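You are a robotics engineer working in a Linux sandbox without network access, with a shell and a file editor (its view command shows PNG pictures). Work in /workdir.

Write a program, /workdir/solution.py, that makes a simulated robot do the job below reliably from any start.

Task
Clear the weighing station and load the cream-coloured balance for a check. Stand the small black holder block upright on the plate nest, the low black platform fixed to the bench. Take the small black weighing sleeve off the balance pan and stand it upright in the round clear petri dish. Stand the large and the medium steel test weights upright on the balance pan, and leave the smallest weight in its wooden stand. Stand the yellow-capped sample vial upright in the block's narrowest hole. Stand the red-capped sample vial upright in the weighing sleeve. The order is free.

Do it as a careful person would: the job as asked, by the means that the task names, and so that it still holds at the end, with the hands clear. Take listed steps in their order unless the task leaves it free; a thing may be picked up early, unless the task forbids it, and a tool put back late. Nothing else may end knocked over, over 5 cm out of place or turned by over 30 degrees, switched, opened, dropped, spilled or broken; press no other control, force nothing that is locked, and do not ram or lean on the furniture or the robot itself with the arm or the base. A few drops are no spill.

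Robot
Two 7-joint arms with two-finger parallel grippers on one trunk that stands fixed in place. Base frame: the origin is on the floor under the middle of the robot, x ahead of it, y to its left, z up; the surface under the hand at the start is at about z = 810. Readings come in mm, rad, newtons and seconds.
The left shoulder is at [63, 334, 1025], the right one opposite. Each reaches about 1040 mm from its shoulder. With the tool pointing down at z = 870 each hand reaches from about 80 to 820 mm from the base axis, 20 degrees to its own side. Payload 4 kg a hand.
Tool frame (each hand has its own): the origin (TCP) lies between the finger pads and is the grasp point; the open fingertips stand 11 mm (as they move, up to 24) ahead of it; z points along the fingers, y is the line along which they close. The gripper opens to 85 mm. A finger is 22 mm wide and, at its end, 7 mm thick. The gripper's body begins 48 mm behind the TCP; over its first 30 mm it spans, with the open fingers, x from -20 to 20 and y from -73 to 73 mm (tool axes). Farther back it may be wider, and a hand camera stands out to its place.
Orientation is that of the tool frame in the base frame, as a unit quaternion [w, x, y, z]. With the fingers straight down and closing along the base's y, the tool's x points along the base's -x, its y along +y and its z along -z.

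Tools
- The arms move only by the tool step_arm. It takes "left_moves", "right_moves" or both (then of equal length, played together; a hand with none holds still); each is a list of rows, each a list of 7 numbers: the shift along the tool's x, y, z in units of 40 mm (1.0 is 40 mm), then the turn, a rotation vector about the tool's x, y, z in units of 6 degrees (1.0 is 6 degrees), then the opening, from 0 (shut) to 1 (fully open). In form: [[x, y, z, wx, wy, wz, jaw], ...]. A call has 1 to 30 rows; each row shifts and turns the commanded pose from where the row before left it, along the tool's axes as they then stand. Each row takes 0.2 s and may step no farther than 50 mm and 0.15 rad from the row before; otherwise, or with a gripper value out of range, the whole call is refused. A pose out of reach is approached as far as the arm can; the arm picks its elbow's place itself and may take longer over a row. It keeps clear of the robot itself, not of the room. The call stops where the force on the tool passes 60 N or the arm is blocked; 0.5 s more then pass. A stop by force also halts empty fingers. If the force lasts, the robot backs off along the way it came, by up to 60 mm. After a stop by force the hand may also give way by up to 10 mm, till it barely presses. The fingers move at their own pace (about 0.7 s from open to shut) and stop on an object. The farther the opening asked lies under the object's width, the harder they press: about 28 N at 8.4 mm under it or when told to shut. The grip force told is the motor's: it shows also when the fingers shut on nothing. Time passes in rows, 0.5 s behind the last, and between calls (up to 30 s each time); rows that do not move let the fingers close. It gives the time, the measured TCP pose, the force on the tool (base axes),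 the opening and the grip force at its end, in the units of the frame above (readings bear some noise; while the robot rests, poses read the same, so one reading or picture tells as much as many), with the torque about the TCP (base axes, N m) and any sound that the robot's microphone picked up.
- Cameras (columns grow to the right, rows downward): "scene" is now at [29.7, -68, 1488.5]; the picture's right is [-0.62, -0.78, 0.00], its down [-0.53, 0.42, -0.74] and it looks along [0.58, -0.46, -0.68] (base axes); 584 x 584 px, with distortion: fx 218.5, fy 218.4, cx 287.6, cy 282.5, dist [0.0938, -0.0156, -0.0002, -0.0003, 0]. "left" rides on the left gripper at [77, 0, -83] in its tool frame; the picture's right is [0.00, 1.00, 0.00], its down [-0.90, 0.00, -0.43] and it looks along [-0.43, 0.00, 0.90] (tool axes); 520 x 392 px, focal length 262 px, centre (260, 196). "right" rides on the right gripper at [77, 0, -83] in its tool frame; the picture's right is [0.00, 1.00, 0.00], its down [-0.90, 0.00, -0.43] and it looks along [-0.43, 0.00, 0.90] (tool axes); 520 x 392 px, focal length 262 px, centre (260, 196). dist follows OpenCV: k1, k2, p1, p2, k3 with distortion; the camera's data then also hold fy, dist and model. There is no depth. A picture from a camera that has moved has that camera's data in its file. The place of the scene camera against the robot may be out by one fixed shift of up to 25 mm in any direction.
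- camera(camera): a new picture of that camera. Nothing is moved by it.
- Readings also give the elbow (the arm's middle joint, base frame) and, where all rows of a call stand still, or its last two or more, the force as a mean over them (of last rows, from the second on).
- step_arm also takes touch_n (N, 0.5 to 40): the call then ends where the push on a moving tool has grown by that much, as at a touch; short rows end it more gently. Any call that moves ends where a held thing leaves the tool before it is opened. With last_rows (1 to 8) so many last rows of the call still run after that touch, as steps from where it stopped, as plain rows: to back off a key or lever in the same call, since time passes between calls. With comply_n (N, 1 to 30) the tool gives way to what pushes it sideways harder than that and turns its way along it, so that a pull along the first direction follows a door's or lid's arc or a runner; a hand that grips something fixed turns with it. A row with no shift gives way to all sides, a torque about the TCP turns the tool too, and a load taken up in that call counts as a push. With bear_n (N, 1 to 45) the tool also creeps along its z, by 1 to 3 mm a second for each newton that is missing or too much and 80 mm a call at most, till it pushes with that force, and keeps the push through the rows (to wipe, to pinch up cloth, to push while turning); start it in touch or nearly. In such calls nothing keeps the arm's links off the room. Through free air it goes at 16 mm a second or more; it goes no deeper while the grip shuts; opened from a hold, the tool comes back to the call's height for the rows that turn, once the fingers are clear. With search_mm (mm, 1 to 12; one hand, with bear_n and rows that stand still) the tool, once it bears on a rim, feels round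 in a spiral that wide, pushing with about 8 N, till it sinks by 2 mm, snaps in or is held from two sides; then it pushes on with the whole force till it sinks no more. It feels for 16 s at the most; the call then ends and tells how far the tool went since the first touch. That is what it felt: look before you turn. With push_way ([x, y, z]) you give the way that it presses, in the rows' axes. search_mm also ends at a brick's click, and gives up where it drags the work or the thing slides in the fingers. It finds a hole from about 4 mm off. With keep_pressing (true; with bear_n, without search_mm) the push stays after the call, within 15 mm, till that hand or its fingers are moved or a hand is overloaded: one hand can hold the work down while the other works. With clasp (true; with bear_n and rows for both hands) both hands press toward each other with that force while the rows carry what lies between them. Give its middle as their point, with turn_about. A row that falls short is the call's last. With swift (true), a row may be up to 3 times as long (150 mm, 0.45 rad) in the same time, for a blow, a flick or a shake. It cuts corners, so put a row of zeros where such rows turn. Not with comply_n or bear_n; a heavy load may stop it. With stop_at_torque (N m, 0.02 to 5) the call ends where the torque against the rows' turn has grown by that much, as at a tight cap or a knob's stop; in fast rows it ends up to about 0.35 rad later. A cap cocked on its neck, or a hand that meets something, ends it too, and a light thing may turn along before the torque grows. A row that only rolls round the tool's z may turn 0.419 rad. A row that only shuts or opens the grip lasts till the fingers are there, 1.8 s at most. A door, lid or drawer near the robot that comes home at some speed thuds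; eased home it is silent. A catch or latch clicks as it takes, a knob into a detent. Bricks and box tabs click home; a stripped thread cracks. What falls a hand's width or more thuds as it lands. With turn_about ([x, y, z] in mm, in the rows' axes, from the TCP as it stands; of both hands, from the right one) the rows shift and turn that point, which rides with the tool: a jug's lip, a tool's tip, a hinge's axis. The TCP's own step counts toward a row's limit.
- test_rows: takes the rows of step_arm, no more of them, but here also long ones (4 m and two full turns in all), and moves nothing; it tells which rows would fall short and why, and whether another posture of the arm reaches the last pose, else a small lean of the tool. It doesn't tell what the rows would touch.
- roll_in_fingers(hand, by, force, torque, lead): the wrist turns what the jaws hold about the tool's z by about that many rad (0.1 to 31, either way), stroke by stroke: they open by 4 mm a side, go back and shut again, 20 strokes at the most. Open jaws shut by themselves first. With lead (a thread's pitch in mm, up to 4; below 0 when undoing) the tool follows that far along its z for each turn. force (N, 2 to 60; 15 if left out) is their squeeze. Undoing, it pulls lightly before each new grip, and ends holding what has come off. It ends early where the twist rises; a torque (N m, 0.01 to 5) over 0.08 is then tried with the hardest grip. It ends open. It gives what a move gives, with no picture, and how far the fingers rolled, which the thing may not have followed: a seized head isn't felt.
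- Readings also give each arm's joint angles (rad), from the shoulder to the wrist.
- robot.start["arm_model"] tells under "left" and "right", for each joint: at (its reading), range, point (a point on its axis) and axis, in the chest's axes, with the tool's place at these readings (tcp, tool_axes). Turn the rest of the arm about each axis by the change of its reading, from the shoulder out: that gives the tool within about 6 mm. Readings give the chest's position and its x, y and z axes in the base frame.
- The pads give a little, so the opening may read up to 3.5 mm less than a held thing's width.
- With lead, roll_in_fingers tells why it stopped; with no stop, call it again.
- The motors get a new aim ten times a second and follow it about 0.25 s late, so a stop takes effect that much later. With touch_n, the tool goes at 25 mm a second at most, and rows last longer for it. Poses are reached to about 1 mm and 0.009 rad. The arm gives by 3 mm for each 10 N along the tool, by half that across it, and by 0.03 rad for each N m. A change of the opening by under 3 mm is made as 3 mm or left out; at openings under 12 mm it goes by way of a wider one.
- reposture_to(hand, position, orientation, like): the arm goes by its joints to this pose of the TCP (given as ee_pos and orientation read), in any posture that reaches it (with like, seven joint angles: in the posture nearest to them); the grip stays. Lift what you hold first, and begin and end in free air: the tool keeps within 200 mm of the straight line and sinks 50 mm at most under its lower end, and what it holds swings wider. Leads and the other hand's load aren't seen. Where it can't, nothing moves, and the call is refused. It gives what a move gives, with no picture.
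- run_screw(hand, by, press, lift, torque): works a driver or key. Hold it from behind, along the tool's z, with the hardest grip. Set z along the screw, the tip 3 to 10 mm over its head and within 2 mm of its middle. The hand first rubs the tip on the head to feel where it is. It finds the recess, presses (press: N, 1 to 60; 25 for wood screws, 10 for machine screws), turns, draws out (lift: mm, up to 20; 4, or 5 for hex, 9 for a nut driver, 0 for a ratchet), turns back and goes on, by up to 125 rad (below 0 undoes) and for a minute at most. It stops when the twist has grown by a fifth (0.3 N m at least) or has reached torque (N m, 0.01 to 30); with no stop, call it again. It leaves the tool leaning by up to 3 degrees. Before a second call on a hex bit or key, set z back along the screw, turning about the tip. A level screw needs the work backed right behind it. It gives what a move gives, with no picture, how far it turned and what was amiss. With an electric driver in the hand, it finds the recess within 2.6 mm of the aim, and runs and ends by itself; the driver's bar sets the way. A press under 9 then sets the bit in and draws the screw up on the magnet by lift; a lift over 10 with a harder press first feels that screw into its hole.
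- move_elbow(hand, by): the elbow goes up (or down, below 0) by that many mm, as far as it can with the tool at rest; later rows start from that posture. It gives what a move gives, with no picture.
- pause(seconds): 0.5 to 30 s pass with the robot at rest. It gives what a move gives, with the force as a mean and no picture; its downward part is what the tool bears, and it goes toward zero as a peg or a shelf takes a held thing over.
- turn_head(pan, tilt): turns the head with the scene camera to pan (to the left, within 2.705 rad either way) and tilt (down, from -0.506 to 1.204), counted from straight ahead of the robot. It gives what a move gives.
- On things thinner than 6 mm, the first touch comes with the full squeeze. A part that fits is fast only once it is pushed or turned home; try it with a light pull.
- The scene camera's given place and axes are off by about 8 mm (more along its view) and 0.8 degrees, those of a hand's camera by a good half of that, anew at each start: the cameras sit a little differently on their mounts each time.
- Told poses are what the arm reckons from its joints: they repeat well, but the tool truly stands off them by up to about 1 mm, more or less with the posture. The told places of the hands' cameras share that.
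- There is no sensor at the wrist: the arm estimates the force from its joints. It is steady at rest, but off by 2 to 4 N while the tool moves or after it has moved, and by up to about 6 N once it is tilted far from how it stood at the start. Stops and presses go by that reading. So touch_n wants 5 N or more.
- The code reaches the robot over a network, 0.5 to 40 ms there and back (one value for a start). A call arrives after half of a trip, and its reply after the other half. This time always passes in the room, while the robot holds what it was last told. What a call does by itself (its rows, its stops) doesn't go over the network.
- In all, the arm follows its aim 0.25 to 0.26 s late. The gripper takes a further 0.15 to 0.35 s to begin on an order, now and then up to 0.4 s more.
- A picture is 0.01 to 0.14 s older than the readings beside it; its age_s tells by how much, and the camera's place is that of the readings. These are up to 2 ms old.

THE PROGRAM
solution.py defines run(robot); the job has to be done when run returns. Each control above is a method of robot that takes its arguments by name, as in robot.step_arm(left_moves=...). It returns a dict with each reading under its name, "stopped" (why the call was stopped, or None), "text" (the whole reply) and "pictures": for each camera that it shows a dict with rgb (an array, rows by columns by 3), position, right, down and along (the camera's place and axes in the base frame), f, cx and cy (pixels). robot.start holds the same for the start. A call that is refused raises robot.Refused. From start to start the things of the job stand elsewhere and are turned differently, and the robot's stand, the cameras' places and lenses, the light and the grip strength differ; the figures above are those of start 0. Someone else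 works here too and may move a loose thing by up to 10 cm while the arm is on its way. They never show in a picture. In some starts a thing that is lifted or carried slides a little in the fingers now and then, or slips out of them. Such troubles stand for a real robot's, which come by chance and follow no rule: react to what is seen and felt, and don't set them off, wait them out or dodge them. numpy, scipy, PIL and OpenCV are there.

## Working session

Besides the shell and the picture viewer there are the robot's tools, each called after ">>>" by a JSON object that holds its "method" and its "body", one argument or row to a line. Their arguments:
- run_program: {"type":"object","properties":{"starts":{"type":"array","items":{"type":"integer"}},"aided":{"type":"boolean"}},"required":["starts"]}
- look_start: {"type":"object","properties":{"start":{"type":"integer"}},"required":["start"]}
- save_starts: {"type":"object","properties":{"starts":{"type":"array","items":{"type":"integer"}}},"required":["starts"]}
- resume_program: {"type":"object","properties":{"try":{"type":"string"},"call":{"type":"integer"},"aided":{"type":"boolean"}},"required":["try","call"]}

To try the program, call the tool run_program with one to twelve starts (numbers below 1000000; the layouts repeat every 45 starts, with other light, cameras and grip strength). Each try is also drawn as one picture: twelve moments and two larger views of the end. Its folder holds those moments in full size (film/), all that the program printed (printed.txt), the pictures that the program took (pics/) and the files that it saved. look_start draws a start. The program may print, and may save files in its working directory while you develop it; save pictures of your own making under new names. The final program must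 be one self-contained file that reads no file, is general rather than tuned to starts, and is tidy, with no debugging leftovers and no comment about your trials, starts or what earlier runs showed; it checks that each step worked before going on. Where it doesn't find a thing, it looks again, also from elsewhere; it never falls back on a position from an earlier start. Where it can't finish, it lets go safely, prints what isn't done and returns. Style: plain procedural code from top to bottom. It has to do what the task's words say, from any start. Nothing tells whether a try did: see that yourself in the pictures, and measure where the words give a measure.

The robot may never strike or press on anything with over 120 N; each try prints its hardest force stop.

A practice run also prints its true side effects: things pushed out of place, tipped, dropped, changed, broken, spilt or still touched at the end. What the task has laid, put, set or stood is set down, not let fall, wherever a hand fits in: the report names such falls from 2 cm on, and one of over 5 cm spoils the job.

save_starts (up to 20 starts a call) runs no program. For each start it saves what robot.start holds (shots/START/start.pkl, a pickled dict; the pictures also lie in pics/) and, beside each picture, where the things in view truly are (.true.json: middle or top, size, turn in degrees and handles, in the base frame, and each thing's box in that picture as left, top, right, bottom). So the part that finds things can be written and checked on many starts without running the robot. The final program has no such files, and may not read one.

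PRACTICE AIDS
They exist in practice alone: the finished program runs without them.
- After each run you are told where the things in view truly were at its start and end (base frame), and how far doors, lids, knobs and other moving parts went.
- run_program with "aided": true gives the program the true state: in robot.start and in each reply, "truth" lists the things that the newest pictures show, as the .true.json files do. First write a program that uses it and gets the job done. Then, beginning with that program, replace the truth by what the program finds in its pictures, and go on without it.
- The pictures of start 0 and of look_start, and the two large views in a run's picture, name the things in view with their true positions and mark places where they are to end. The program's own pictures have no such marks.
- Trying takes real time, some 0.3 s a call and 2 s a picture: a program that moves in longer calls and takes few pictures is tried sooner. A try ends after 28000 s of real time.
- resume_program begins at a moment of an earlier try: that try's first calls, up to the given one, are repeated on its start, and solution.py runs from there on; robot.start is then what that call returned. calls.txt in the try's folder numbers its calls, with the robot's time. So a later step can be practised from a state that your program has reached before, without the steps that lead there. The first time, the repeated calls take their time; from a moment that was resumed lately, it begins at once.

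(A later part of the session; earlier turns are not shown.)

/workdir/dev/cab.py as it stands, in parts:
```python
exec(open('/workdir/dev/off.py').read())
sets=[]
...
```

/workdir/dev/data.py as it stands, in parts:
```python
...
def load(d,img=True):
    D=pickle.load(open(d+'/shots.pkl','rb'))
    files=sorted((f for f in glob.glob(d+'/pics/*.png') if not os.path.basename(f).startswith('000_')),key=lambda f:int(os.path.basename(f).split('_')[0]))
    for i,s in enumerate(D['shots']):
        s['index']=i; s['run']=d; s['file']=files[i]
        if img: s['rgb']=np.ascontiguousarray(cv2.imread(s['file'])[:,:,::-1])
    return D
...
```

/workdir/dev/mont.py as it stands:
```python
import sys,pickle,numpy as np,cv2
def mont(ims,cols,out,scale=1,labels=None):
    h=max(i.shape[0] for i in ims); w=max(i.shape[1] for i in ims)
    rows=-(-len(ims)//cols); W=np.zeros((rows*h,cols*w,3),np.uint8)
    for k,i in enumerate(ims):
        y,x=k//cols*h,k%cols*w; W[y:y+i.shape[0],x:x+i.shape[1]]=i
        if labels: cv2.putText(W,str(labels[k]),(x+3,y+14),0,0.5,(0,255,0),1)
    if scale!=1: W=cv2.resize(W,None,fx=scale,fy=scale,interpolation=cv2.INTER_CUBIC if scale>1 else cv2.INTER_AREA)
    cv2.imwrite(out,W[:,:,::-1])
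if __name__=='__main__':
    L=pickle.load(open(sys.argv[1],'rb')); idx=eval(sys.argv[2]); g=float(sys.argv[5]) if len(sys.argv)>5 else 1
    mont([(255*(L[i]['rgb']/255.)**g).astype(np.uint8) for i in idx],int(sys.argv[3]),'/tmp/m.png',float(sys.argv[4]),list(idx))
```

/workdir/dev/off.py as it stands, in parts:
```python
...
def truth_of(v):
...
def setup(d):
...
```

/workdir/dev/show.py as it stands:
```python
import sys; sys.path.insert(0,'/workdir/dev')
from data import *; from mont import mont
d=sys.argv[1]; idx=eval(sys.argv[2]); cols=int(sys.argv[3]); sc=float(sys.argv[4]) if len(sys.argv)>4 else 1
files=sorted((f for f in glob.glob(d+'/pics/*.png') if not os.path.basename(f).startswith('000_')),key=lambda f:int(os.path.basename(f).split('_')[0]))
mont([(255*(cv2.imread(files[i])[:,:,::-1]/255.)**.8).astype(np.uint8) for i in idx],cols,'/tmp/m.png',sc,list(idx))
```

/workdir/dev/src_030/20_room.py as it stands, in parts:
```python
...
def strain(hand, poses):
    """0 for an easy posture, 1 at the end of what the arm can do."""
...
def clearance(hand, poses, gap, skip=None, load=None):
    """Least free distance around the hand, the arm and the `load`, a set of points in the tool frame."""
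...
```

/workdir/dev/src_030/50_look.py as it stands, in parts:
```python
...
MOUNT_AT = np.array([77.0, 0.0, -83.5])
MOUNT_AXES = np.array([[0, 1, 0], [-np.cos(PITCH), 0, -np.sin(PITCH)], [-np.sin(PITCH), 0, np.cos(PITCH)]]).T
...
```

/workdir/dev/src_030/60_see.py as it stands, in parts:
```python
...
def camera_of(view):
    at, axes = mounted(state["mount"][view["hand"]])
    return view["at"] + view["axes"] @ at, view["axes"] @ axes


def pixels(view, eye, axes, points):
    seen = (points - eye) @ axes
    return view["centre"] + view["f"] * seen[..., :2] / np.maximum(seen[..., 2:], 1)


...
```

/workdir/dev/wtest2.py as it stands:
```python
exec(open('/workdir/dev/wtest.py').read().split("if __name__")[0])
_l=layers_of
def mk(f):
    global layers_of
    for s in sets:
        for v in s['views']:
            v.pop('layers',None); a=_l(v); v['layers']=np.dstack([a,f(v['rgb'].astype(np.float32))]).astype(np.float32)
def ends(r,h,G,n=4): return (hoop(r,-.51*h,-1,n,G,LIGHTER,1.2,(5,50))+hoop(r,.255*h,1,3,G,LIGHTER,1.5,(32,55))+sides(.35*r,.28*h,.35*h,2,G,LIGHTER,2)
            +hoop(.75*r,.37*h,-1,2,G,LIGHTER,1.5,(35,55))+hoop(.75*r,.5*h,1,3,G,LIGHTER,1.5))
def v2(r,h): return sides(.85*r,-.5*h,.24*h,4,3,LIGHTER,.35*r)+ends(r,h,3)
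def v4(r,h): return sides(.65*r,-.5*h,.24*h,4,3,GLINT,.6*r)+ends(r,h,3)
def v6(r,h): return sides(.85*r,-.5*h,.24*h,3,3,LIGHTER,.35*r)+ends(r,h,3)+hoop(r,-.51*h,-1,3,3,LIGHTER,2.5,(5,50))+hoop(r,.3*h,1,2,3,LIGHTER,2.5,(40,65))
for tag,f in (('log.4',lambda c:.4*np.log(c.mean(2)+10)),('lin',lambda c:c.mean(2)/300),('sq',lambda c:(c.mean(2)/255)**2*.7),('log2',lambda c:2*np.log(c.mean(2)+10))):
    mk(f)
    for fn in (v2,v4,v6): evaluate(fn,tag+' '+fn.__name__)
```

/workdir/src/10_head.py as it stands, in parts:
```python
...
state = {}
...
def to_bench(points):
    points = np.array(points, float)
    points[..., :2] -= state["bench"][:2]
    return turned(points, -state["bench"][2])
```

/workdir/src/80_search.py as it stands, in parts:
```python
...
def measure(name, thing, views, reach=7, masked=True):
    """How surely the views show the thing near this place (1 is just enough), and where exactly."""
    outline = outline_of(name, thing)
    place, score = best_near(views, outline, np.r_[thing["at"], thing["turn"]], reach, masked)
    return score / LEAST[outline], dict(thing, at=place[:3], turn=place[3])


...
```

View /tmp/m.png

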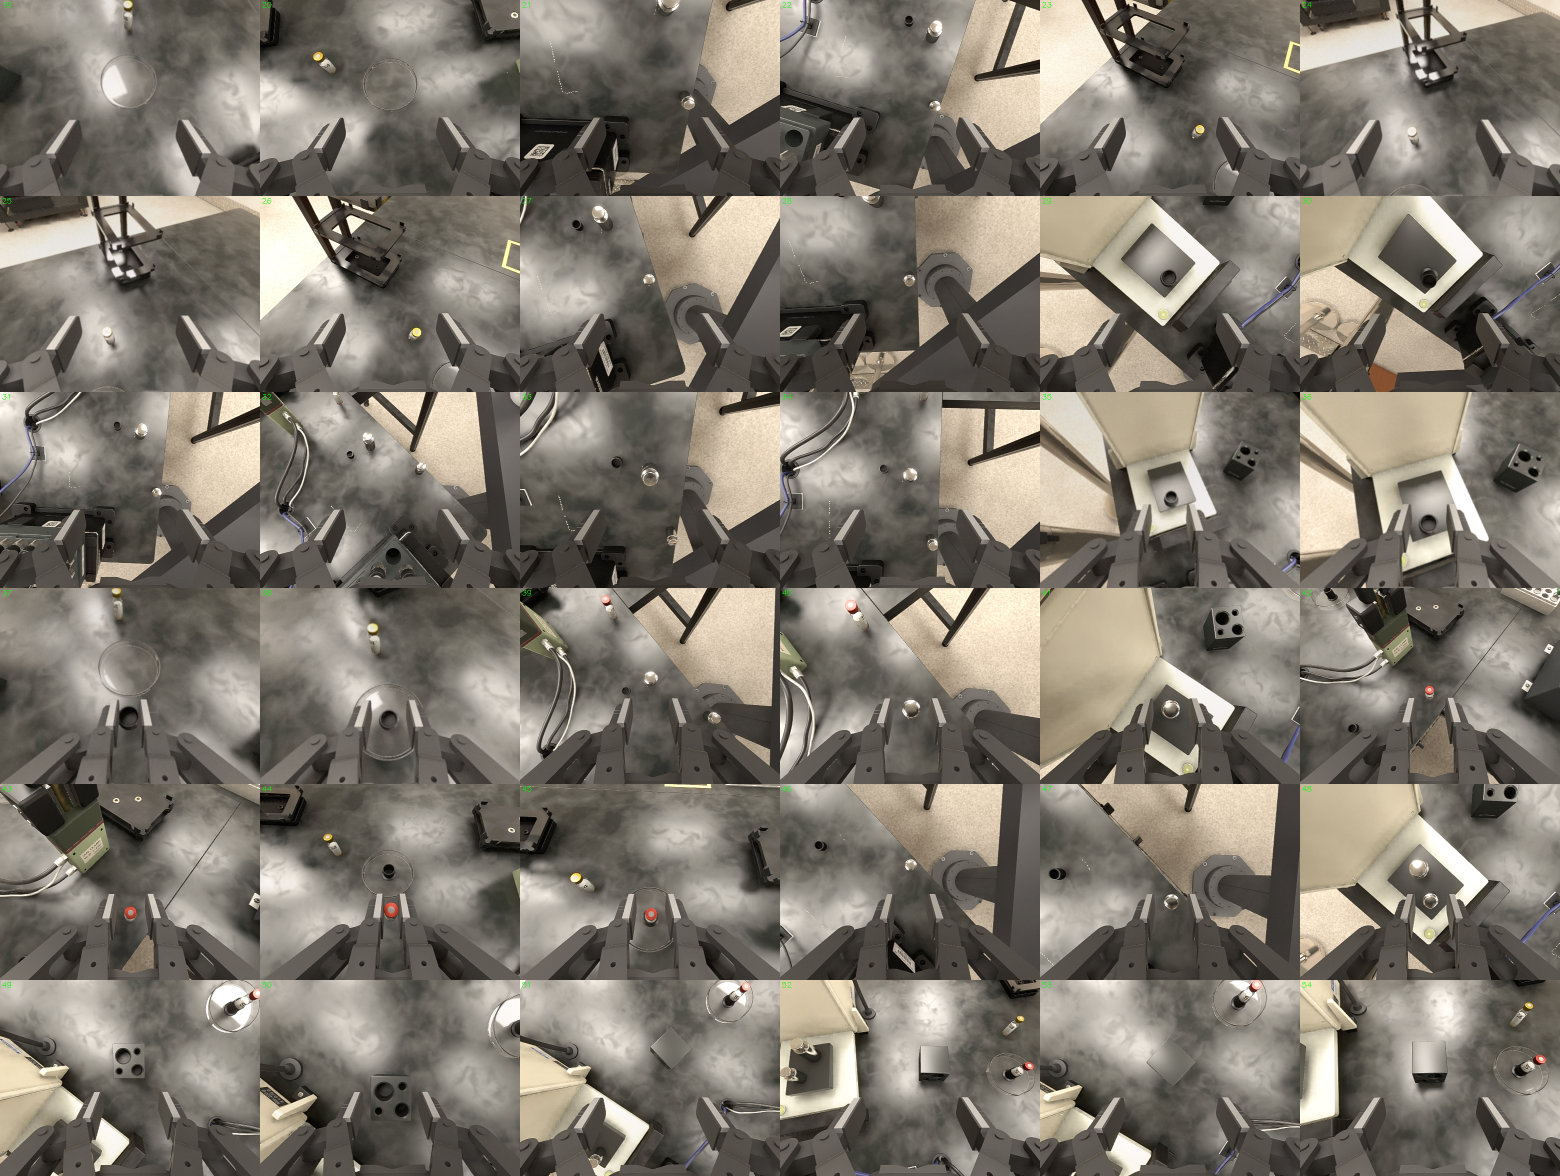

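```bash
cd /workdir; python3 dev/show.py runs/032_start7677 "list(range(55,83))" 6 0.5; awk '$2>500' runs/032_start7677/calls.txt | awk '{printf "%s:%s:%s ", $1,$2,substr($4,1,2)}' | fold -w 220; ls runs/032_start7677/film
```

```text
274:502.1:st 275:504.0:st 276:505.1:st 277:506.1:st 278:507.0:st 279:508.3:st 280:509.8:st 281:511.0:st 282:513.4:st 283:514.4:pa 284:514.4:ca 285:517.1:st 286:519.5:mo 287:520.5:pa 288:520.5:ca 289:530.2:st 290:531.2:pa
 291:531.2:ca 292:534.0:st 293:535.0:pa 294:535.0:ca 295:537.8:st 296:538.8:pa 297:538.8:ca 298:541.1:st 299:542.1:pa 300:542.2:ca 301:543.1:st 302:546.2:st 303:549.2:mo 304:550.2:st 305:551.2:pa 306:551.2:ca 307:555.3:s
t 308:557.2:mo 309:558.3:pa 310:558.3:ca 311:561.5:st 312:564.9:st 313:565.9:pa 314:565.9:ca 315:569.3:st 316:570.3:pa 317:570.3:ca 318:571.3:st 319:574.6:st 320:576.4:st 321:577.5:st 322:578.6:st 323:583.9:st 324:587.4:
st 325:588.4:st 326:589.5:st 327:594.7:st 328:596.0:st 329:596.8:st 330:598.4:st 331:599.7:st 332:601.5:st 333:603.2:st 334:604.2:pa 335:604.2:ca 336:607.5:st 337:611.3:st 338:613.0:st 339:614.0:pa 340:614.0:ca 341:616.8
:st 342:617.9:pa 343:617.9:ca 344:628.4:st 345:631.6:st 346:634.2:st 347:636.7:st 348:638.6:st 349:641.3:st 350:643.4:st 351:647.1:st 352:648.1:pa 353:648.1:ca 354:651.6:st 355:652.6:pa 356:652.7:ca 357:653.8:st 358:656.
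5:st 359:658.4:st 360:660.3:st 361:661.6:st 362:662.9:st 363:664.3:st 364:665.7:st 365:668.0:st 366:669.0:pa 367:669.1:ca 368:671.6:st 369:674.6:mo 370:675.7:pa 371:675.7:ca 372:684.8:st 373:687.7:st 374:690.7:mo 375:691
.7:pa 376:691.8:ca 377:695.2:st 378:696.2:pa 379:696.2:ca 380:697.3:st 381:700.1:st 382:701.8:st 383:703.0:st 384:704.1:st 385:706.4:st 386:707.8:st 387:710.8:mo 388:711.9:st 389:717.3:st 390:718.7:st 391:719.4:st 392:72
1.3:st 393:722.6:st 394:724.5:st 395:725.9:st 396:726.9:pa 397:726.9:ca 398:729.2:st 399:732.2:st 400:734.5:st 401:737.4:st 402:740.5:st 403:742.8:st 404:746.9:st 405:749.7:mo 406:750.7:pa 407:750.8:ca 408:754.1:st 409:7
55.2:pa 410:755.2:ca 411:756.2:st 412:758.3:st 413:760.2:st 414:761.4:st 415:762.4:st 416:764.5:st 417:765.5:pa 418:765.6:ca 419:766.6:st 420:767.9:st 421:768.7:st 422:769.8:st 423:770.9:st 424:772.1:st 425:773.2:st 426:
774.7:st 427:780.2:st 428:782.4:st 429:785.3:st 430:786.9:st 431:788.6:st 432:789.5:st 433:790.8:st 434:791.5:st 435:792.6:pa 436:792.6:ca 437:793.6:st 438:794.8:st 439:795.5:st 440:796.6:st 441:797.8:st 442:799.1:st 443
:804.6:st 444:806.8:st 445:809.7:st 446:814.1:st 447:815.4:st 448:816.2:st 449:818.3:st 450:819.6:st 451:821.6:st 452:822.7:st 453:823.7:pa 454:823.7:ca 455:825.0:st 456:827.8:st 457:828.8:st 458:830.9:st 459:831.9:pa 46
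0:831.9:ca 461:834.8:st 462:837.4:st 463:840.6:st 464:843.8:st 465:846.9:st 466:850.7:st 467:852.4:st 468:853.5:pa 469:853.5:ca 470:854.6:st 471:857.9:st 472:858.6:st 473:859.7:pa 474:859.7:ca 475:863.3:st 476:864.1:st 4
77:865.1:pa 478:865.1:ca 479:866.6:st 480:868.9:st 481:872.8:st 482:873.8:pa 483:873.9:ca 484:877.0:st 485:879.9:st 486:882.2:st 487:884.4:st 488:887.4:st 489:889.6:st 490:892.3:st 491:893.4:pa 492:893.4:ca 493:896.2:st 
494:898.4:st 495:900.5:st 00_0s.png
01_24s.png
02_63s.png
03_97s.png
04_168s.png
05_213s.png
06_294s.png
07_371s.png
08_513s.png
09_634s.png
10_824s.png
11_901s.pngTraceback (most recent call last):
  File "/workdir/dev/show.py", line 5, in <module>
    mont([(255*(cv2.imread(files[i])[:,:,::-1]/255.)**.8).astype(np.uint8) for i in idx],cols,'/tmp/m.png',sc,list(idx))
                           ~~~~~^^^
IndexError: list index out of range
```

View /tmp/m.png

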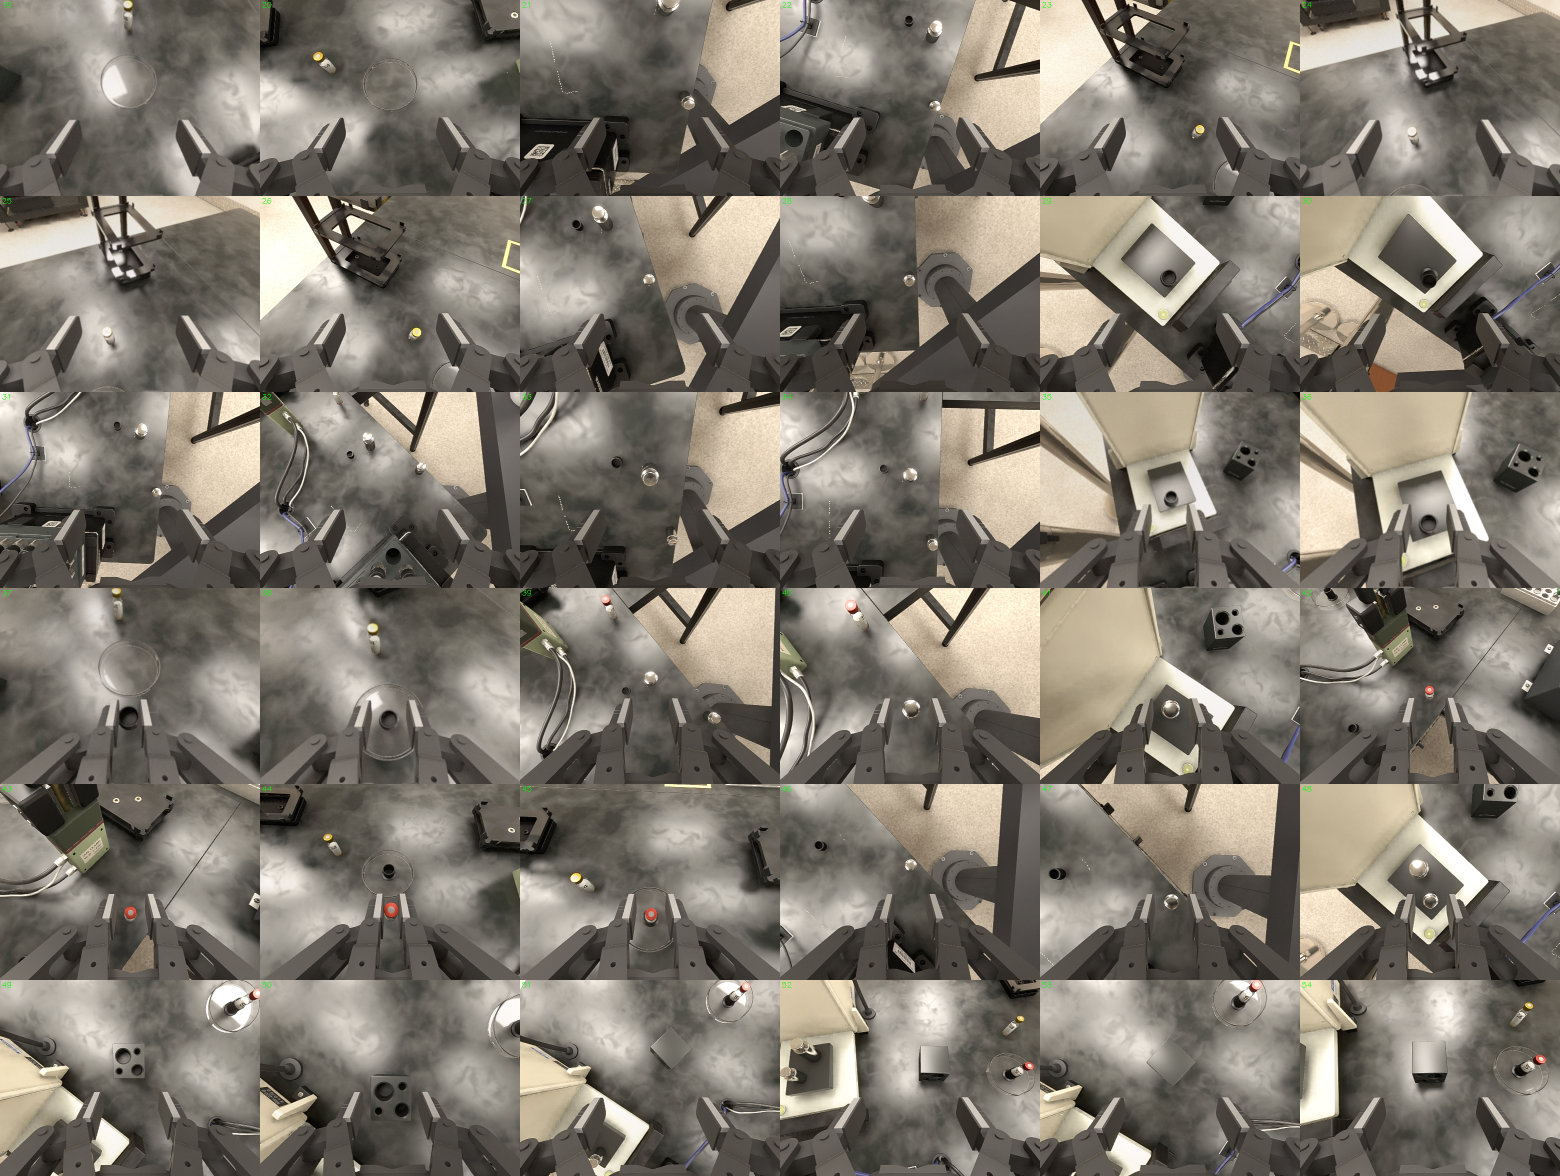

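```bash
cd /workdir; python3 dev/show.py runs/032_start7677 "list(range(55,82))" 6 0.5; grep -E "> carry|< pick_up|< set_down|FAILED|NO ROUTE|straighten" runs/033_start7677/log.txt | cut -c1-170
```

```text
## t175 p26 > carry sleeve right pick [635.7,293.9,899.6,27.1,46.0] place [869.6,11.2,845.6,12.8,46.0] cost 0.35 final True gap 33.50
## t209 p28 < pick_up True 19.60
## t235 p30 < set_down sleeve held False 33.60
## t235 p30 > carry large weight left pick [447.9,-25.3,844.3,8.0,30.0] place [679.8,319.0,902.3,-11.1,30.0] cost 0.26 final True gap 36.00
## t273 p32 < pick_up True 22.10
## t300 p33 < set_down large weight held False 36.10
## t300 p33 > carry medium weight left pick [399.7,-40.3,842.4,-87.8,22.0] place [641.6,306.8,900.4,-2.3,22.0] cost 0.27 final True gap 32.00
## t320 p35 < pick_up True 17.90
## t341 p36 < set_down medium weight held False 31.50
## t341 p36 > carry red vial left pick [578.6,-207.7,860.6,-5.6,46.0] place [867.0,11.6,867.6,-1.3,46.0] cost 0.27 final True gap 29.00
## t363 p38 < pick_up True 14.50
## t400 p40 < set_down red vial held False 29.20
## t400 p40 > carry block left pick [792.2,204.0,861.4,-5.3,22.0] place [730.8,110.2,861.4,-18.1,22.0] cost 3.16 final False gap 55.00
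## t418 p42 < pick_up True 46.00
## t440 p43 < set_down block held False 55.20
## t440 p43 > carry block right pick [734.3,101.2,860.7,72.6,38.0] place [778.9,-229.2,889.7,48.4,38.0] cost 0.31 final True gap 65.00
## t475 p45 < pick_up True 51.30
## t498 p46 < set_down block held False 65.10
## t498 p46 > carry yellow vial left pick [964.7,56.1,864.0,-16.8,54.0] place [767.6,12.0,864.0,-74.7,54.0] cost 4.68 final False gap 24.00
## t530 p48 < pick_up True 14.50
## t558 p49 < set_down yellow vial held False 24.40
## t558 p49 > carry yellow vial right pick [765.0,2.1,867.3,25.2,30.0] place [759.3,-225.0,921.3,8.5,30.0] cost 0.50 final True gap 29.00
## t591 p51 < pick_up True 14.00
## t631 p53 < set_down yellow vial held False 28.80
```

View /tmp/m.png

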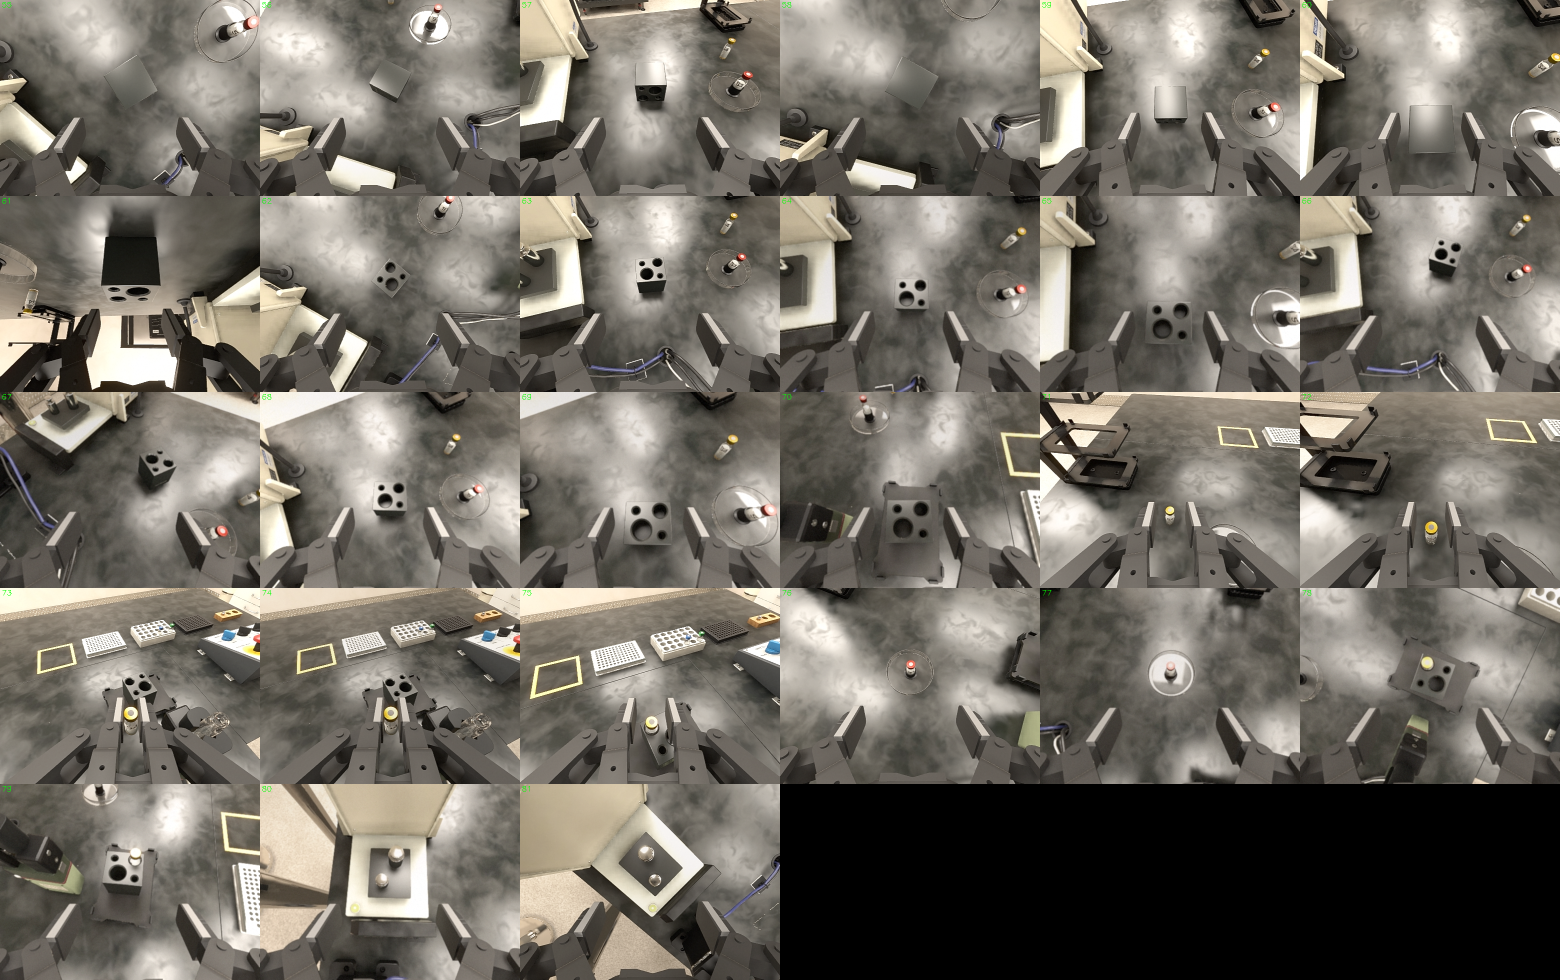

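```bash
cd /workdir; ls runs/032_start7677/pics | grep json | sort -n | tail -12; cat > /tmp/c.py <<'E'
import json,glob,os
exec(''.join(open('/workdir/src/'+f).read() for f in ['10_head.py','20_room.py','30_plan.py','40_move.py','50_look.py']))
np.set_printoptions(suppress=True,precision=1,linewidth=200)
files=sorted((f for f in glob.glob('/workdir/runs/032_start7677/pics/*.json') if not os.path.basename(f).startswith('000_')),key=lambda f:int(os.path.basename(f).split('_')[0]))
state.update(bench=np.array([786,-226,45.]),things={},failed=[])
for i in (71,72,73,74,75):
    j=json.load(open(files[i]));
    if i==71: print(j)
    A=np.array([j['right'],j['down'],j['along']]).T; ax=A@MOUNT_AXES.T; at=np.array(j['position'])-ax@MOUNT_AT
    pose=np.r_[at,np.degrees(np.arctan2(ax[0,1],-ax[1,1])),np.degrees(np.arctan2(ax[2,0],-ax[2,2]))]
    print(i,os.path.basename(files[i]),pose,to_bench(at),clearance('left',pose[None],15),strain('left',pose[None]))
E
python3 /tmp/c.py
```

```text
443_right.json
454_left.json
457_left.json
465_left.json
484_left.json
503_left.json
509_left.json
518_right.json
523_right.json
527_right.json
533_right.json
542_left.json
{'position': [899.7, 109.2, 1038.4], 'right': [-0.5995, -0.8004, -0.0031], 'down': [-0.6425, 0.4837, -0.5943], 'along': [0.4772, -0.3542, -0.8042], 'f': 261.6, 'cx': 260.0, 'cy': 196.0, 'age_s': 0.049}
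71 454_left.json [929.9  87.  931.2 -36.8  62. ] [323.1 119.5 931.2] [28.] [0.5]
72 457_left.json [966.4  61.4 885.6 -36.8  62. ] [330.8  75.6 885.6] [25.7] [0.6]
73 465_left.json [ 760.5 -124.5  970.6  -66.5   61.9] [ 53.7  89.8 970.6] [25.6] [0.2]
74 484_left.json [ 761.4 -125.4  970.   -66.5   62. ] [ 53.7  88.5 970. ] [25.6] [0.2]
75 503_left.json [ 799.  -210.3  938.8  -66.9   62.5] [ 20.3   1.9 938.8] [11.4] [0.6]
```

```bash
cd /workdir; cat dev/off.py; ls runs | tr '\n' ' ' | fold -w 200 | tail -12; cat dev/wtest3.py | head -50; grep '^##' runs/033_start8788/log.txt | grep -v "r 3 sure" | awk '/t1694/{f=1} f' | head -40 | cut -c1-170
```

```text
import sys,time; sys.path.insert(0,'/workdir/dev')
from data import *
from mont import mont
exec(''.join(open(f).read() for f in sorted(glob.glob('/workdir/src/[1-8]*.py'))))
np.set_printoptions(suppress=True,precision=2,linewidth=200)
NAMES = {"vial holder block": "block", "weighing sleeve": "sleeve", "petri dish": "dish", "hundred gram test weight": "large weight", "fifty gram test weight": "medium weight"}
def truth_of(v):
    if 'T' in v: return v['T']
    out={}
    for t in v['truth'] or []:
        n=NAMES.get(t['name']); p=np.array(t.get('centre',t.get('top',[0,0,0])),float)
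        if t['name']=='sample vial':
            b=to_bench(p)
            if b[1]<-185 and b[0]<-80: continue
            uv=pixels(v,*camera_of(v),p+[0,0,20*(t.get('tilt',0)<45)])
            if not(12<uv[0]<508 and 12<uv[1]<380): continue
            w=12 if t.get('tilt',0)>45 else 7
            pa=layers_of(v)[max(int(uv[1])-w,0):int(uv[1])+w+1,max(int(uv[0])-w,0):int(uv[0])+w+1]; pa=pa-np.median(layers_of(v)[::9,::9],(0,1))
            r,y=np.percentile(pa[...,1],85),np.percentile(pa[...,2],85)
            if max(r,y)<.12: continue
            n='red vial' if r>y else 'yellow vial'
        if n:
            z=t['foot_top_z'][0] if 'foot_top_z' in t else p[2]-(3 if n=='sleeve' else 4)
            out[n]=np.r_[p[:2],z,t['yaw'],t.get('tilt',0)]
    v['T']=out
    return out
def setup(d):
    D=load(d); state.clear(); V=D['shots']
    state.update({'bench':D['bench'],'mount':{},'things':{},'held':None,'failed':[],'parked':{'left':False,'right':False},'finger views':{},'D':D})
    for h in SIDE:
        rgb=np.ascontiguousarray(cv2.imread(f'{d}/pics/000_{h}.png')[:,:,::-1])
        state['finger views'][h]=[dict(hand=h,rgb=rgb,gap=85.2,f=V[0]['f'],centre=V[0]['centre'])]+[v for v in V[:18] if v['hand']==h and v['gap']>84.6]; calibrate(h)
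    for v in V:
        if 'load' not in v:
            v['load']=None
            c=[t for t in v['truth'] if v['held'] and t['name']==KEY[v['held']]]
            if c:
                t=min(c,key=lambda t:np.linalg.norm(np.array(t.get('centre',t.get('top')))-v['at'])); p=t.get('centre',t.get('top'))
                v['load']=(corners_of(v['held'],dict(at=np.r_[p[:2],t.get('foot_top_z',[p[2]-3])[0]],turn=t['yaw'],lying=False))-v['at'])@v['axes']
    return V
def overlay(v,name,place,half=40,size=256,g=.7,dots=True):
    eye,axes=camera_of(v); o=OUTLINES[name]; p=np.array(place[:3]); p=p+[0,0,AXIS_HEIGHT.get(name,0)]
    P=o[:,:3]@outline_axes(name,np.array([place[3]]),(eye-p)[None])[0].T+p; uv=pixels(v,eye,axes,P); c=uv.mean(0); k=size/2/(half*v['f']/((P.mean(0)-eye)@axes[:,2]))
    im=cv2.warpAffine(v['rgb'],np.array([[k,0,size/2-k*c[0]],[0,k,size/2-k*c[1]]]),(size,size),flags=cv2.INTER_CUBIC); im=(255*(im/255.)**g).astype(np.uint8)
    for q,r in zip((uv-c)*k+size/2,o) if dots else []: cv2.circle(im,tuple(int(round(a*4)) for a in q),4,{-1:(0,160,255),0:(0,255,0),1:(255,60,255),2:(255,255,0),3:(255,0,0),4:(255,255,255)}[int(r[7])],-1,cv2.LINE_AA,2)
    return im
004_start0 005_start0 006_start0 007_start0 008_start1 008_start11 008_start15 008_start23 008_start35 008_start6 009_start2 009_start42 009_start6 010_start1 010_start15 010_start23 010_start6 011_st
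art23 012_start23 013_start23 014_start23 015_start11 015_start23 015_start6 016_start10 016_start19 016_start2 016_start23 016_start29 016_start42 017_start2 018_start2 019_start0 019_start12 019_sta
rt20 019_start33 019_start4 019_start8 020_start14 020_start17 020_start18 020_start21 020_start24 020_start26 020_start27 020_start29 020_start3 020_start39 020_start42 020_start5 021_start14 021_sta
rt17 021_start18 021_start21 021_start24 021_start27 021_start29 021_start3 021_start5 021_start7 022_start17 022_start24 022_start26 022_start29 023_start14 023_start24 023_start26 023_start29 024_st
art0 024_start14 024_start17 024_start24 024_start29 025_start0 025_start14 025_start17 025_start24 025_start26 025_start29 026_start0 026_start14 026_start17 026_start24 026_start26 026_start29 027_s
tart0 027_start1 027_start15 027_start19 027_start2 027_start4 027_start41 027_start6 028_start1 028_start19 028_start2 028_start3 028_start39 028_start4 028_start42 028_start7 029_start10 029_start11
 029_start42 029_start5 029_start8 029_start9 030_start57 030_start58 030_start61 030_start65 030_start67 030_start68 030_start70 030_start73 030_start75 030_start76 031_start77 031_start78 031_start7
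9 031_start80 031_start81 031_start82 031_start83 031_start85 031_start88 031_start89 032_start1001 032_start12345 032_start2117 032_start3203 032_start4329 032_start5440 032_start6561 032_start7677 0
32_start8788 032_start9899 033_start7677 033_start8788 exec(open('/workdir/dev/wtest2.py').read().split("for tag,f")[0])
_rs=resting_spots
def resting_spots(name,centre,radius,step):
    s=_rs(name,centre,radius,step)
    return s[distance_to(FIXED_SOLIDS[1:len(FIXTURES)],s+[0,0,12])>0.6*min(SHAPES[name]['radius'],15)] if len(s) else s
mk(lambda c:c.mean(2)/300)
def v7(r,h): return sides(.65*r,-.5*h,.24*h,3,3,GLINT,.6*r)+ends(r,h,3)
def v8(r,h): return sides(.6*r,-.5*h,.24*h,4,3,GLINT,.55*r)+ends(r,h,3,5)
def v9(r,h): return v4(r,h)+sides(.95*r,-.45*h,.2*h,2,0,EITHER)
for fn in (v4,v7,v8,v9): evaluate(fn,fn.__name__)
def stand(fn,tag):
    for n,(r,h) in (('large weight',(11,39)),('medium weight',(9,30))): OUTLINES[n]=np.array(fn(r,h),np.float32)
    S=[s for s in sets if s['kind']=='standing']; R=[best(s,s['n'],False,6) for s in S]; tr=np.array([r[1] for r in R]); e=np.array([apart(r[0],s['p']) for r,s in zip(R,S)])
    rv=np.array([best(s,RIVAL[s['n']],False,8)[1] for s in S])
    ly=np.array([best(s,s['n'],False,18)[1] for s in sets if s['kind']=='lying'])
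    no=np.array([best(s,n,False,120)[1] for s in sets if s['kind']=='none' for n in RIVAL]); k=np.percentile(no,90)
    print(tag,'k %.2f'%k,'true',np.sort(tr/k)[[0,1,2,3,5,8,38]],'err',np.sort(e)[[38,68,73,75]],'rival',np.sort(rv/tr)[-4:],'on lying',np.sort(ly/k)[-4:],'none',np.sort(no/k)[-3:],flush=True)
stand(weight_outline,'s0')
def s1(radius,height,G=3,H=0):
    return (ring(0.88 * radius, 0.955 * height, 18, G, GLINT, arc=125, facing=180)
            + ring(0.88 * radius, 0.955 * height, 6, G, EITHER, arc=55) + ring(0.98 * radius, 0.71 * height, 8, G, GLINT, arc=80)
            + ring(radius, 0, 6, H, DARKER, arc=80, flank=True) + flanks(radius, 2, 0.5 * height, 4, H, DARKER))
stand(s1,'s1')
stand(lambda r,h:s1(r,h)+ring(1.35*r,.955*h,8,0,PLAIN,arc=110,facing=180),'s2')
stand(lambda r,h:weight_outline(r,h)+ring(1.35*r,.955*h,8,0,PLAIN,arc=110,facing=180),'s3')
## t1694 p236   measure lying medium weight views 2 r 7 sure 0.55 bench [239.7,462.5,856.0] shift [6.0,4.5] err[326.3,-73.4] 
## t1694 p236 < identify medium weight False
## t1694 p236 > carry large weight left pick [305.8,-224.1,843.7,-35.7,38.0] place [703.8,-286.6,901.7,-43.8,38.0] cost 3.46 final True gap 36.00
## t1716 p237   measure large weight views 1 r 7 sure 1.55 bench [-86.6,538.2,810.0] shift [-2.0,1.0]  
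## t1716 p237   measure large weight views 1 r 7 sure 1.55 bench [-86.6,538.2,810.0] shift [0.0,0.0]  
## t1721 p238   measure large weight views 1 r 7 sure 1.42 bench [-87.1,537.8,810.0] shift [-0.5,-0.4]  
## t1721 p238   measure large weight views 2 r 7 sure 1.65 bench [-86.8,537.9,810.0] shift [0.2,0.1]  
## t1730 p238 < pick_up False 35.50
## t1730 p238 > forget large weight
## t1730 p238 > search_around [-86.8,537.9,825.0] ['large weight']
## t1748 p242   measure large weight views 2 r 7 sure 1.52 bench [-85.9,536.6,810.0] shift [0.1,0.1]  
## t1764 p244   measure large weight views 4 r 7 sure 1.24 bench [-85.8,537.3,810.0] shift [0.0,0.8]  
## t1782 p245 > straighten_arm left
## t1797 p246   measure lying large weight views 2 r 7 sure 0.36 bench [12.9,431.0,810.0] shift [-8.8,-8.2] err[128.6,321.6] 
## t1797 p246 < identify large weight False
## t1864 p258 < identify large weight True
## t1864 p258 > carry large weight right pick [309.9,-223.0,851.3,101.9,-30.0] place [705.8,-286.7,909.3,123.4,-30.0] cost 2.93 final True gap 31.00
## t1903 p259   measure large weight views 1 r 7 sure 1.04 bench [-87.3,542.3,810.0] shift [-2.0,5.6] err[28.1,432.7] 
## t1903 p259   measure large weight views 1 r 7 sure 1.04 bench [-87.3,542.3,810.0] shift [0.0,0.0] err[28.1,432.7] 
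## t1908 p260   measure large weight views 1 r 7 sure 0.88 bench [-85.8,542.1,810.0] shift [1.5,-0.2] err[29.6,432.5] 
## t1908 p260 > forget large weight
## t1908 p260 < pick_up False 30.70
## t1908 p260 > forget large weight
## t1908 p260 > search_around [-87.3,542.3,825.0] ['large weight']
## t1946 p264   measure large weight views 2 r 7 sure 1.37 bench [-85.7,536.4,810.0] shift [-0.1,-0.5]  
## t1962 p266   measure large weight views 4 r 7 sure 1.11 bench [-86.0,537.4,810.0] shift [-0.2,1.0]  
## t1991 p268   measure lying large weight views 2 r 7 sure 0.33 bench [8.2,430.8,810.0] shift [0.8,-5.2] err[123.8,321.5] 
## t1991 p268 < identify large weight False
## t2052 p280 < identify large weight True
## t2052 p280 > carry large weight right pick [307.9,-223.9,851.3,-58.1,30.0] place [705.8,-286.7,909.3,-56.6,30.0] cost 3.38 final True gap 31.00
## t2091 p281   measure large weight views 1 r 7 sure 1.44 bench [-87.8,537.7,810.0] shift [-2.5,1.1] err[27.6,428.1] 
## t2091 p281   measure large weight views 1 r 7 sure 1.44 bench [-87.8,537.7,810.0] shift [0.0,0.0] err[27.6,428.1] 
## t2096 p282   measure large weight views 1 r 7 sure 1.36 bench [-88.0,534.2,810.0] shift [-0.1,-3.5] err[27.5,424.6] 
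## t2096 p282   measure large weight views 2 r 7 sure 1.46 bench [-87.7,534.6,810.0] shift [0.2,0.4] err[27.7,425.0] 
## t2104 p282 < pick_up False 30.70
## t2104 p282 > forget large weight
## t2104 p282 > search_around [-87.7,534.6,825.0] ['large weight']
## t2137 p286   measure large weight views 2 r 7 sure 1.43 bench [-86.9,536.1,810.0] shift [-0.8,1.5]  
## t2149 p288   measure large weight views 4 r 7 sure 1.14 bench [-86.7,536.6,810.0] shift [0.1,0.5]  
## t2159 p290   measure lying large weight views 2 r 7 sure 0.85 bench [-95.9,529.5,810.0] shift [1.4,-1.8]  
```

```bash
cd /workdir; cat dev/data.py; cat > dev/rival.py <<'E'
exec(open('/workdir/dev/off.py').read())
rows=[]
for d in [x for p in sys.argv[2:] for x in sorted(glob.glob('/workdir/runs/'+p))]:
    try: V=setup(d)
    except Exception as e: print(d,e); continue
    V=V[:140]
    if not any(v['truth'] for v in V): continue
    groups=[('survey',V[7:19])]+[('pair',V[i:i+2]) for i in range(19,len(V)-1)]
    for kind,G in groups:
        if any(v['gap']<84 for v in G): continue
        T={}
        for v in G:
            for n,t in truth_of(v).items(): T.setdefault(n,[]).append(t)
        for n in ('large weight','medium weight','red vial','yellow vial','sleeve'):
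            if n not in T or any(t[4]>10 for t in T[n]) or np.ptp(np.array(T[n])[:,:2],axis=0).max()>2: continue
            t=T[n][0]; at=np.r_[t[:2],round(t[2])]
            if abs(at[2]-810)<2: at[2]=810
            elif abs(at[2]-868)<2: at[2]=868
            else: continue
            far=0
            if kind=='pair':
                uv=[pixels(v,*camera_of(v),at+[0,0,15]) for v in G]
                if max(np.linalg.norm(u-[260,170]) for u in uv)>45: continue
                far=np.mean([np.linalg.norm(camera_of(v)[0]-at) for v in G])
            th=dict(at=at,turn=0.,lying=False)
            s=[measure(m,th,G,5)[0] for m in ('large weight','medium weight','red vial','yellow vial','sleeve')]
            rows.append((os.path.basename(d),kind,V.index(G[0]) if False else G[0]['call'],n,far,*s))
pickle.dump(rows,open(sys.argv[1],'wb'))
E
(python3 dev/rival.py /tmp/rv1.pkl '02[5-8]_*' > /tmp/rv1.txt 2>&1 &); time python3 dev/rival.py /tmp/rv2.pkl '029_*' '03[013]_*'; sleep 20; cat /tmp/rv1.txt; ls -la /tmp/rv*
```

```text
import pickle,glob,numpy as np,cv2,os
def load(d,img=True):
    D=pickle.load(open(d+'/shots.pkl','rb'))
    files=sorted((f for f in glob.glob(d+'/pics/*.png') if not os.path.basename(f).startswith('000_')),key=lambda f:int(os.path.basename(f).split('_')[0]))
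    for i,s in enumerate(D['shots']):
        s['index']=i; s['run']=d; s['file']=files[i]
        if img: s['rgb']=np.ascontiguousarray(cv2.imread(s['file'])[:,:,::-1])
    return D
KEY={'block':'vial holder block','sleeve':'weighing sleeve','large weight':'hundred gram test weight','medium weight':'fifty gram test weight','red vial':'sample vial','yellow vial':'sample vial'}
def inhand(d):
    D=load(d,False); last=None; out=[]
    for s in D['shots']:
        if s['held']:
            c=[t for t in s['truth'] if t['name']==KEY[s['held']]]
            if not c: continue
            t=min(c,key=lambda t:np.linalg.norm(np.array(t.get('centre',t.get('top')))-s['at']))
            o=s['axes'].T@(np.array(t.get('centre',t.get('top')))-s['at'])
            if last is None or last[0]!=s['held']: last=(s['held'],o)
            if np.linalg.norm(o-last[1])>1.9 or t.get('tilt',0)>1: out.append((s['index'],s['held'],np.round(o-last[1],1).tolist(),t.get('tilt')))
        else: last=None
    return out
if __name__=='__main__':
    import sys
    for d in sys.argv[1:]: print(d,inhand(d)[:12])
-rw-r--r-- 1 agent agent 28967 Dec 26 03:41 /tmp/rv1.pkl
-rw-r--r-- 1 agent agent     0 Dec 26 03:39 /tmp/rv1.txt
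-rw-r--r-- 1 agent agent 35562 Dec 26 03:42 /tmp/rv2.pkl
real	2m5.950s
user	1m57.434s
sys	0m5.041s
```

```bash
cd /workdir; cat > /tmp/s.py <<'E'
import pickle,numpy as np
np.set_printoptions(suppress=True,precision=2,linewidth=200)
R=pickle.load(open('/tmp/rv1.pkl','rb'))+pickle.load(open('/tmp/rv2.pkl','rb'))
N=('large weight','medium weight','red vial','yellow vial','sleeve')
for kind,lo,hi in (('survey',-1,1),('pair',1,230),('pair',230,500)):
    for i,n in enumerate(N):
        r=[x for x in R if x[1]==kind and x[3]==n and lo<x[4]<=hi]
        if not r: continue
        S=np.array([x[5:] for x in r])
        print(kind,hi,n,len(r),'own',np.percentile(S[:,i],[0,10,50,90]),'| others max',S.max(0), '| max other-own',(S-S[:,i:i+1]).max(0))
        if i<2:
            for x in r:
                if x[5+1-i]>x[5+i]-0.1: print('     ',x[0],x[2],np.array(x[4:]))
E
python3 /tmp/s.py
```

```text
survey 1 large weight 56 own [1.69 1.88 2.18 2.39] | others max [2.66 1.82 0.63 0.75 0.99] | max other-own [ 0.   -0.09 -1.33 -1.04 -1.03]
      028_start39 26 [0.   1.69 1.6  0.36 0.39 0.6 ]
survey 1 medium weight 56 own [1.62 1.89 2.16 2.39] | others max [2.36 2.64 0.93 0.81 1.04] | max other-own [ 0.14  0.   -1.12 -0.98 -0.58]
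      033_start8788 33 [0.   2.36 2.22 0.68 0.59 0.33]
survey 1 red vial 56 own [2.19 2.4  2.89 3.2 ] | others max [1.54 1.73 3.35 0.98 0.76] | max other-own [-0.88 -0.54  0.   -1.36 -1.62]
survey 1 yellow vial 56 own [1.21 2.14 2.72 3.2 ] | others max [1.73 1.84 0.74 3.45 0.58] | max other-own [-0.25 -0.24 -0.88  0.   -0.99]
survey 1 sleeve 56 own [1.38 1.58 1.73 1.88] | others max [1.19 1.29 0.37 0.5  1.96] | max other-own [-0.51 -0.34 -1.12 -0.95  0.  ]
pair 230 large weight 55 own [1.36 1.56 1.84 2.08] | others max [2.26 1.66 0.55 0.67 1.01] | max other-own [ 0.   -0.08 -1.12 -0.9  -0.56]
      028_start4 304 [203.83   1.36   1.27   0.24   0.36   0.52]
pair 230 medium weight 55 own [1.52 1.74 1.99 2.26] | others max [1.44 2.42 0.5  0.64 0.84] | max other-own [-0.52  0.   -1.24 -1.13 -0.87]
pair 230 yellow vial 2 own [2.01 2.09 2.43 2.77] | others max [1.21 1.89 0.5  2.85 0.27] | max other-own [-1.11 -0.61 -1.61  0.   -1.8 ]
pair 230 sleeve 72 own [1.25 1.55 1.72 1.85] | others max [1.22 1.15 0.42 0.54 2.02] | max other-own [-0.49 -0.61 -0.99 -1.05  0.  ]
pair 500 large weight 10 own [1.5  1.56 1.74 2.03] | others max [2.03 1.32 0.51 0.69 0.59] | max other-own [ 0.   -0.39 -1.06 -0.85 -0.91]
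pair 500 medium weight 9 own [1.86 1.9  2.03 2.28] | others max [1.57 2.38 0.75 0.7  0.6 ] | max other-own [-0.46  0.   -1.35 -1.45 -1.37]
pair 500 red vial 11 own [2.86 2.87 2.9  2.96] | others max [1.72 1.76 3.13 1.08 0.54] | max other-own [-1.15 -1.1   0.   -1.8  -2.32]
pair 500 yellow vial 1 own [3.7 3.7 3.7 3.7] | others max [1.2  2.14 0.68 3.7  0.42] | max other-own [-2.5  -1.56 -3.02  0.   -3.28]
pair 500 sleeve 8 own [1.62 1.62 1.73 1.78] | others max [0.95 0.75 0.33 0.37 1.8 ] | max other-own [-0.78 -1.01 -1.37 -1.36  0.  ]
```

```bash
cd /workdir; cat > solution.py <<'E'
def run(robot):
    print(robot.start["time"], robot.start["left_ee_pos"], robot.start["left_contact_force"])
E
cat runs/0{28,29,30,31}_*/log.txt | grep -E "> carry|< pick_up True" | awk '/> carry/{n=$6; if($7=="weight"||$7=="vial")n=n"_"$7} /pick_up/{print n,$7}' | sort | awk '{a[$1]=a[$1]" "$2} END{for(k in a)print k,a[k]}' | cut -c1-400
```

```text
large_weight  14.40 14.40 21.40 21.40 21.40 21.40 21.50 21.60 21.60 21.60 21.60 21.60 21.60 21.60 21.60 21.60 21.70 21.70 21.70 21.70 21.70 21.80 21.80 21.80 21.80 21.80 21.80 21.80 21.80 21.80 21.80 21.80 21.90 22.00 22.00 22.00 22.00 22.00 22.00 22.00 22.00 22.10 22.10 22.10 22.10 22.10 22.10 22.10 22.10 46.00
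medium_weight  17.50 17.50 17.50 17.50 17.60 17.60 17.60 17.60 17.60 17.60 17.60 17.60 17.70 17.80 17.80 17.90 17.90 17.90 17.90 17.90 17.90 17.90 17.90 18.00 18.00 18.00 18.00 18.00 18.00 18.00 18.00 18.10 18.10 18.10 18.10 18.10 18.10 18.20
block  45.90 45.90 45.90 45.90 46.00 46.00 46.00 46.00 46.00 46.00 46.00 46.00 46.10 46.10 46.10 46.10 46.10 46.10 46.30 46.40 50.80 50.80 50.80 50.90 50.90 51.10 51.10 51.10 51.10 51.10 51.10 51.20 51.20 51.20 51.20 51.20 51.20 51.20 51.20 51.30
yellow_vial  13.10 13.70 13.70 13.90 14.00 14.10 14.30 14.30 14.30 14.30 14.30 14.30 14.30 14.40 14.40 14.40 14.40 14.40 14.40 14.40 14.40 14.40 14.40 14.40 14.40 14.40 14.40 14.40 14.40 14.40 14.40 14.40 14.40 14.40 14.50 14.50 14.50 14.50 14.50 14.50 14.80 14.80 14.80 14.80 20.00
red_vial  14.10 14.30 14.30 14.30 14.30 14.40 14.40 14.40 14.40 14.40 14.40 14.40 14.40 14.40 14.40 14.40 14.40 14.40 14.40 14.40 14.40 14.50 14.50 14.50 14.70 14.70 14.70 14.70 14.80 14.80 14.80 14.80 14.80 14.80 14.80 14.80 14.90 14.90 18.00 19.20 46.10
sleeve  19.10 19.20 19.20 19.20 19.30 19.30 19.30 19.50 19.60 19.60 19.60 19.60 19.70 19.70 19.80 19.80 19.80 19.80 19.90 19.90 19.90 19.90 19.90 20.00 20.00 20.00 20.00 20.00 20.00 20.00 20.00 20.10 20.10 20.10 20.10 20.10
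```

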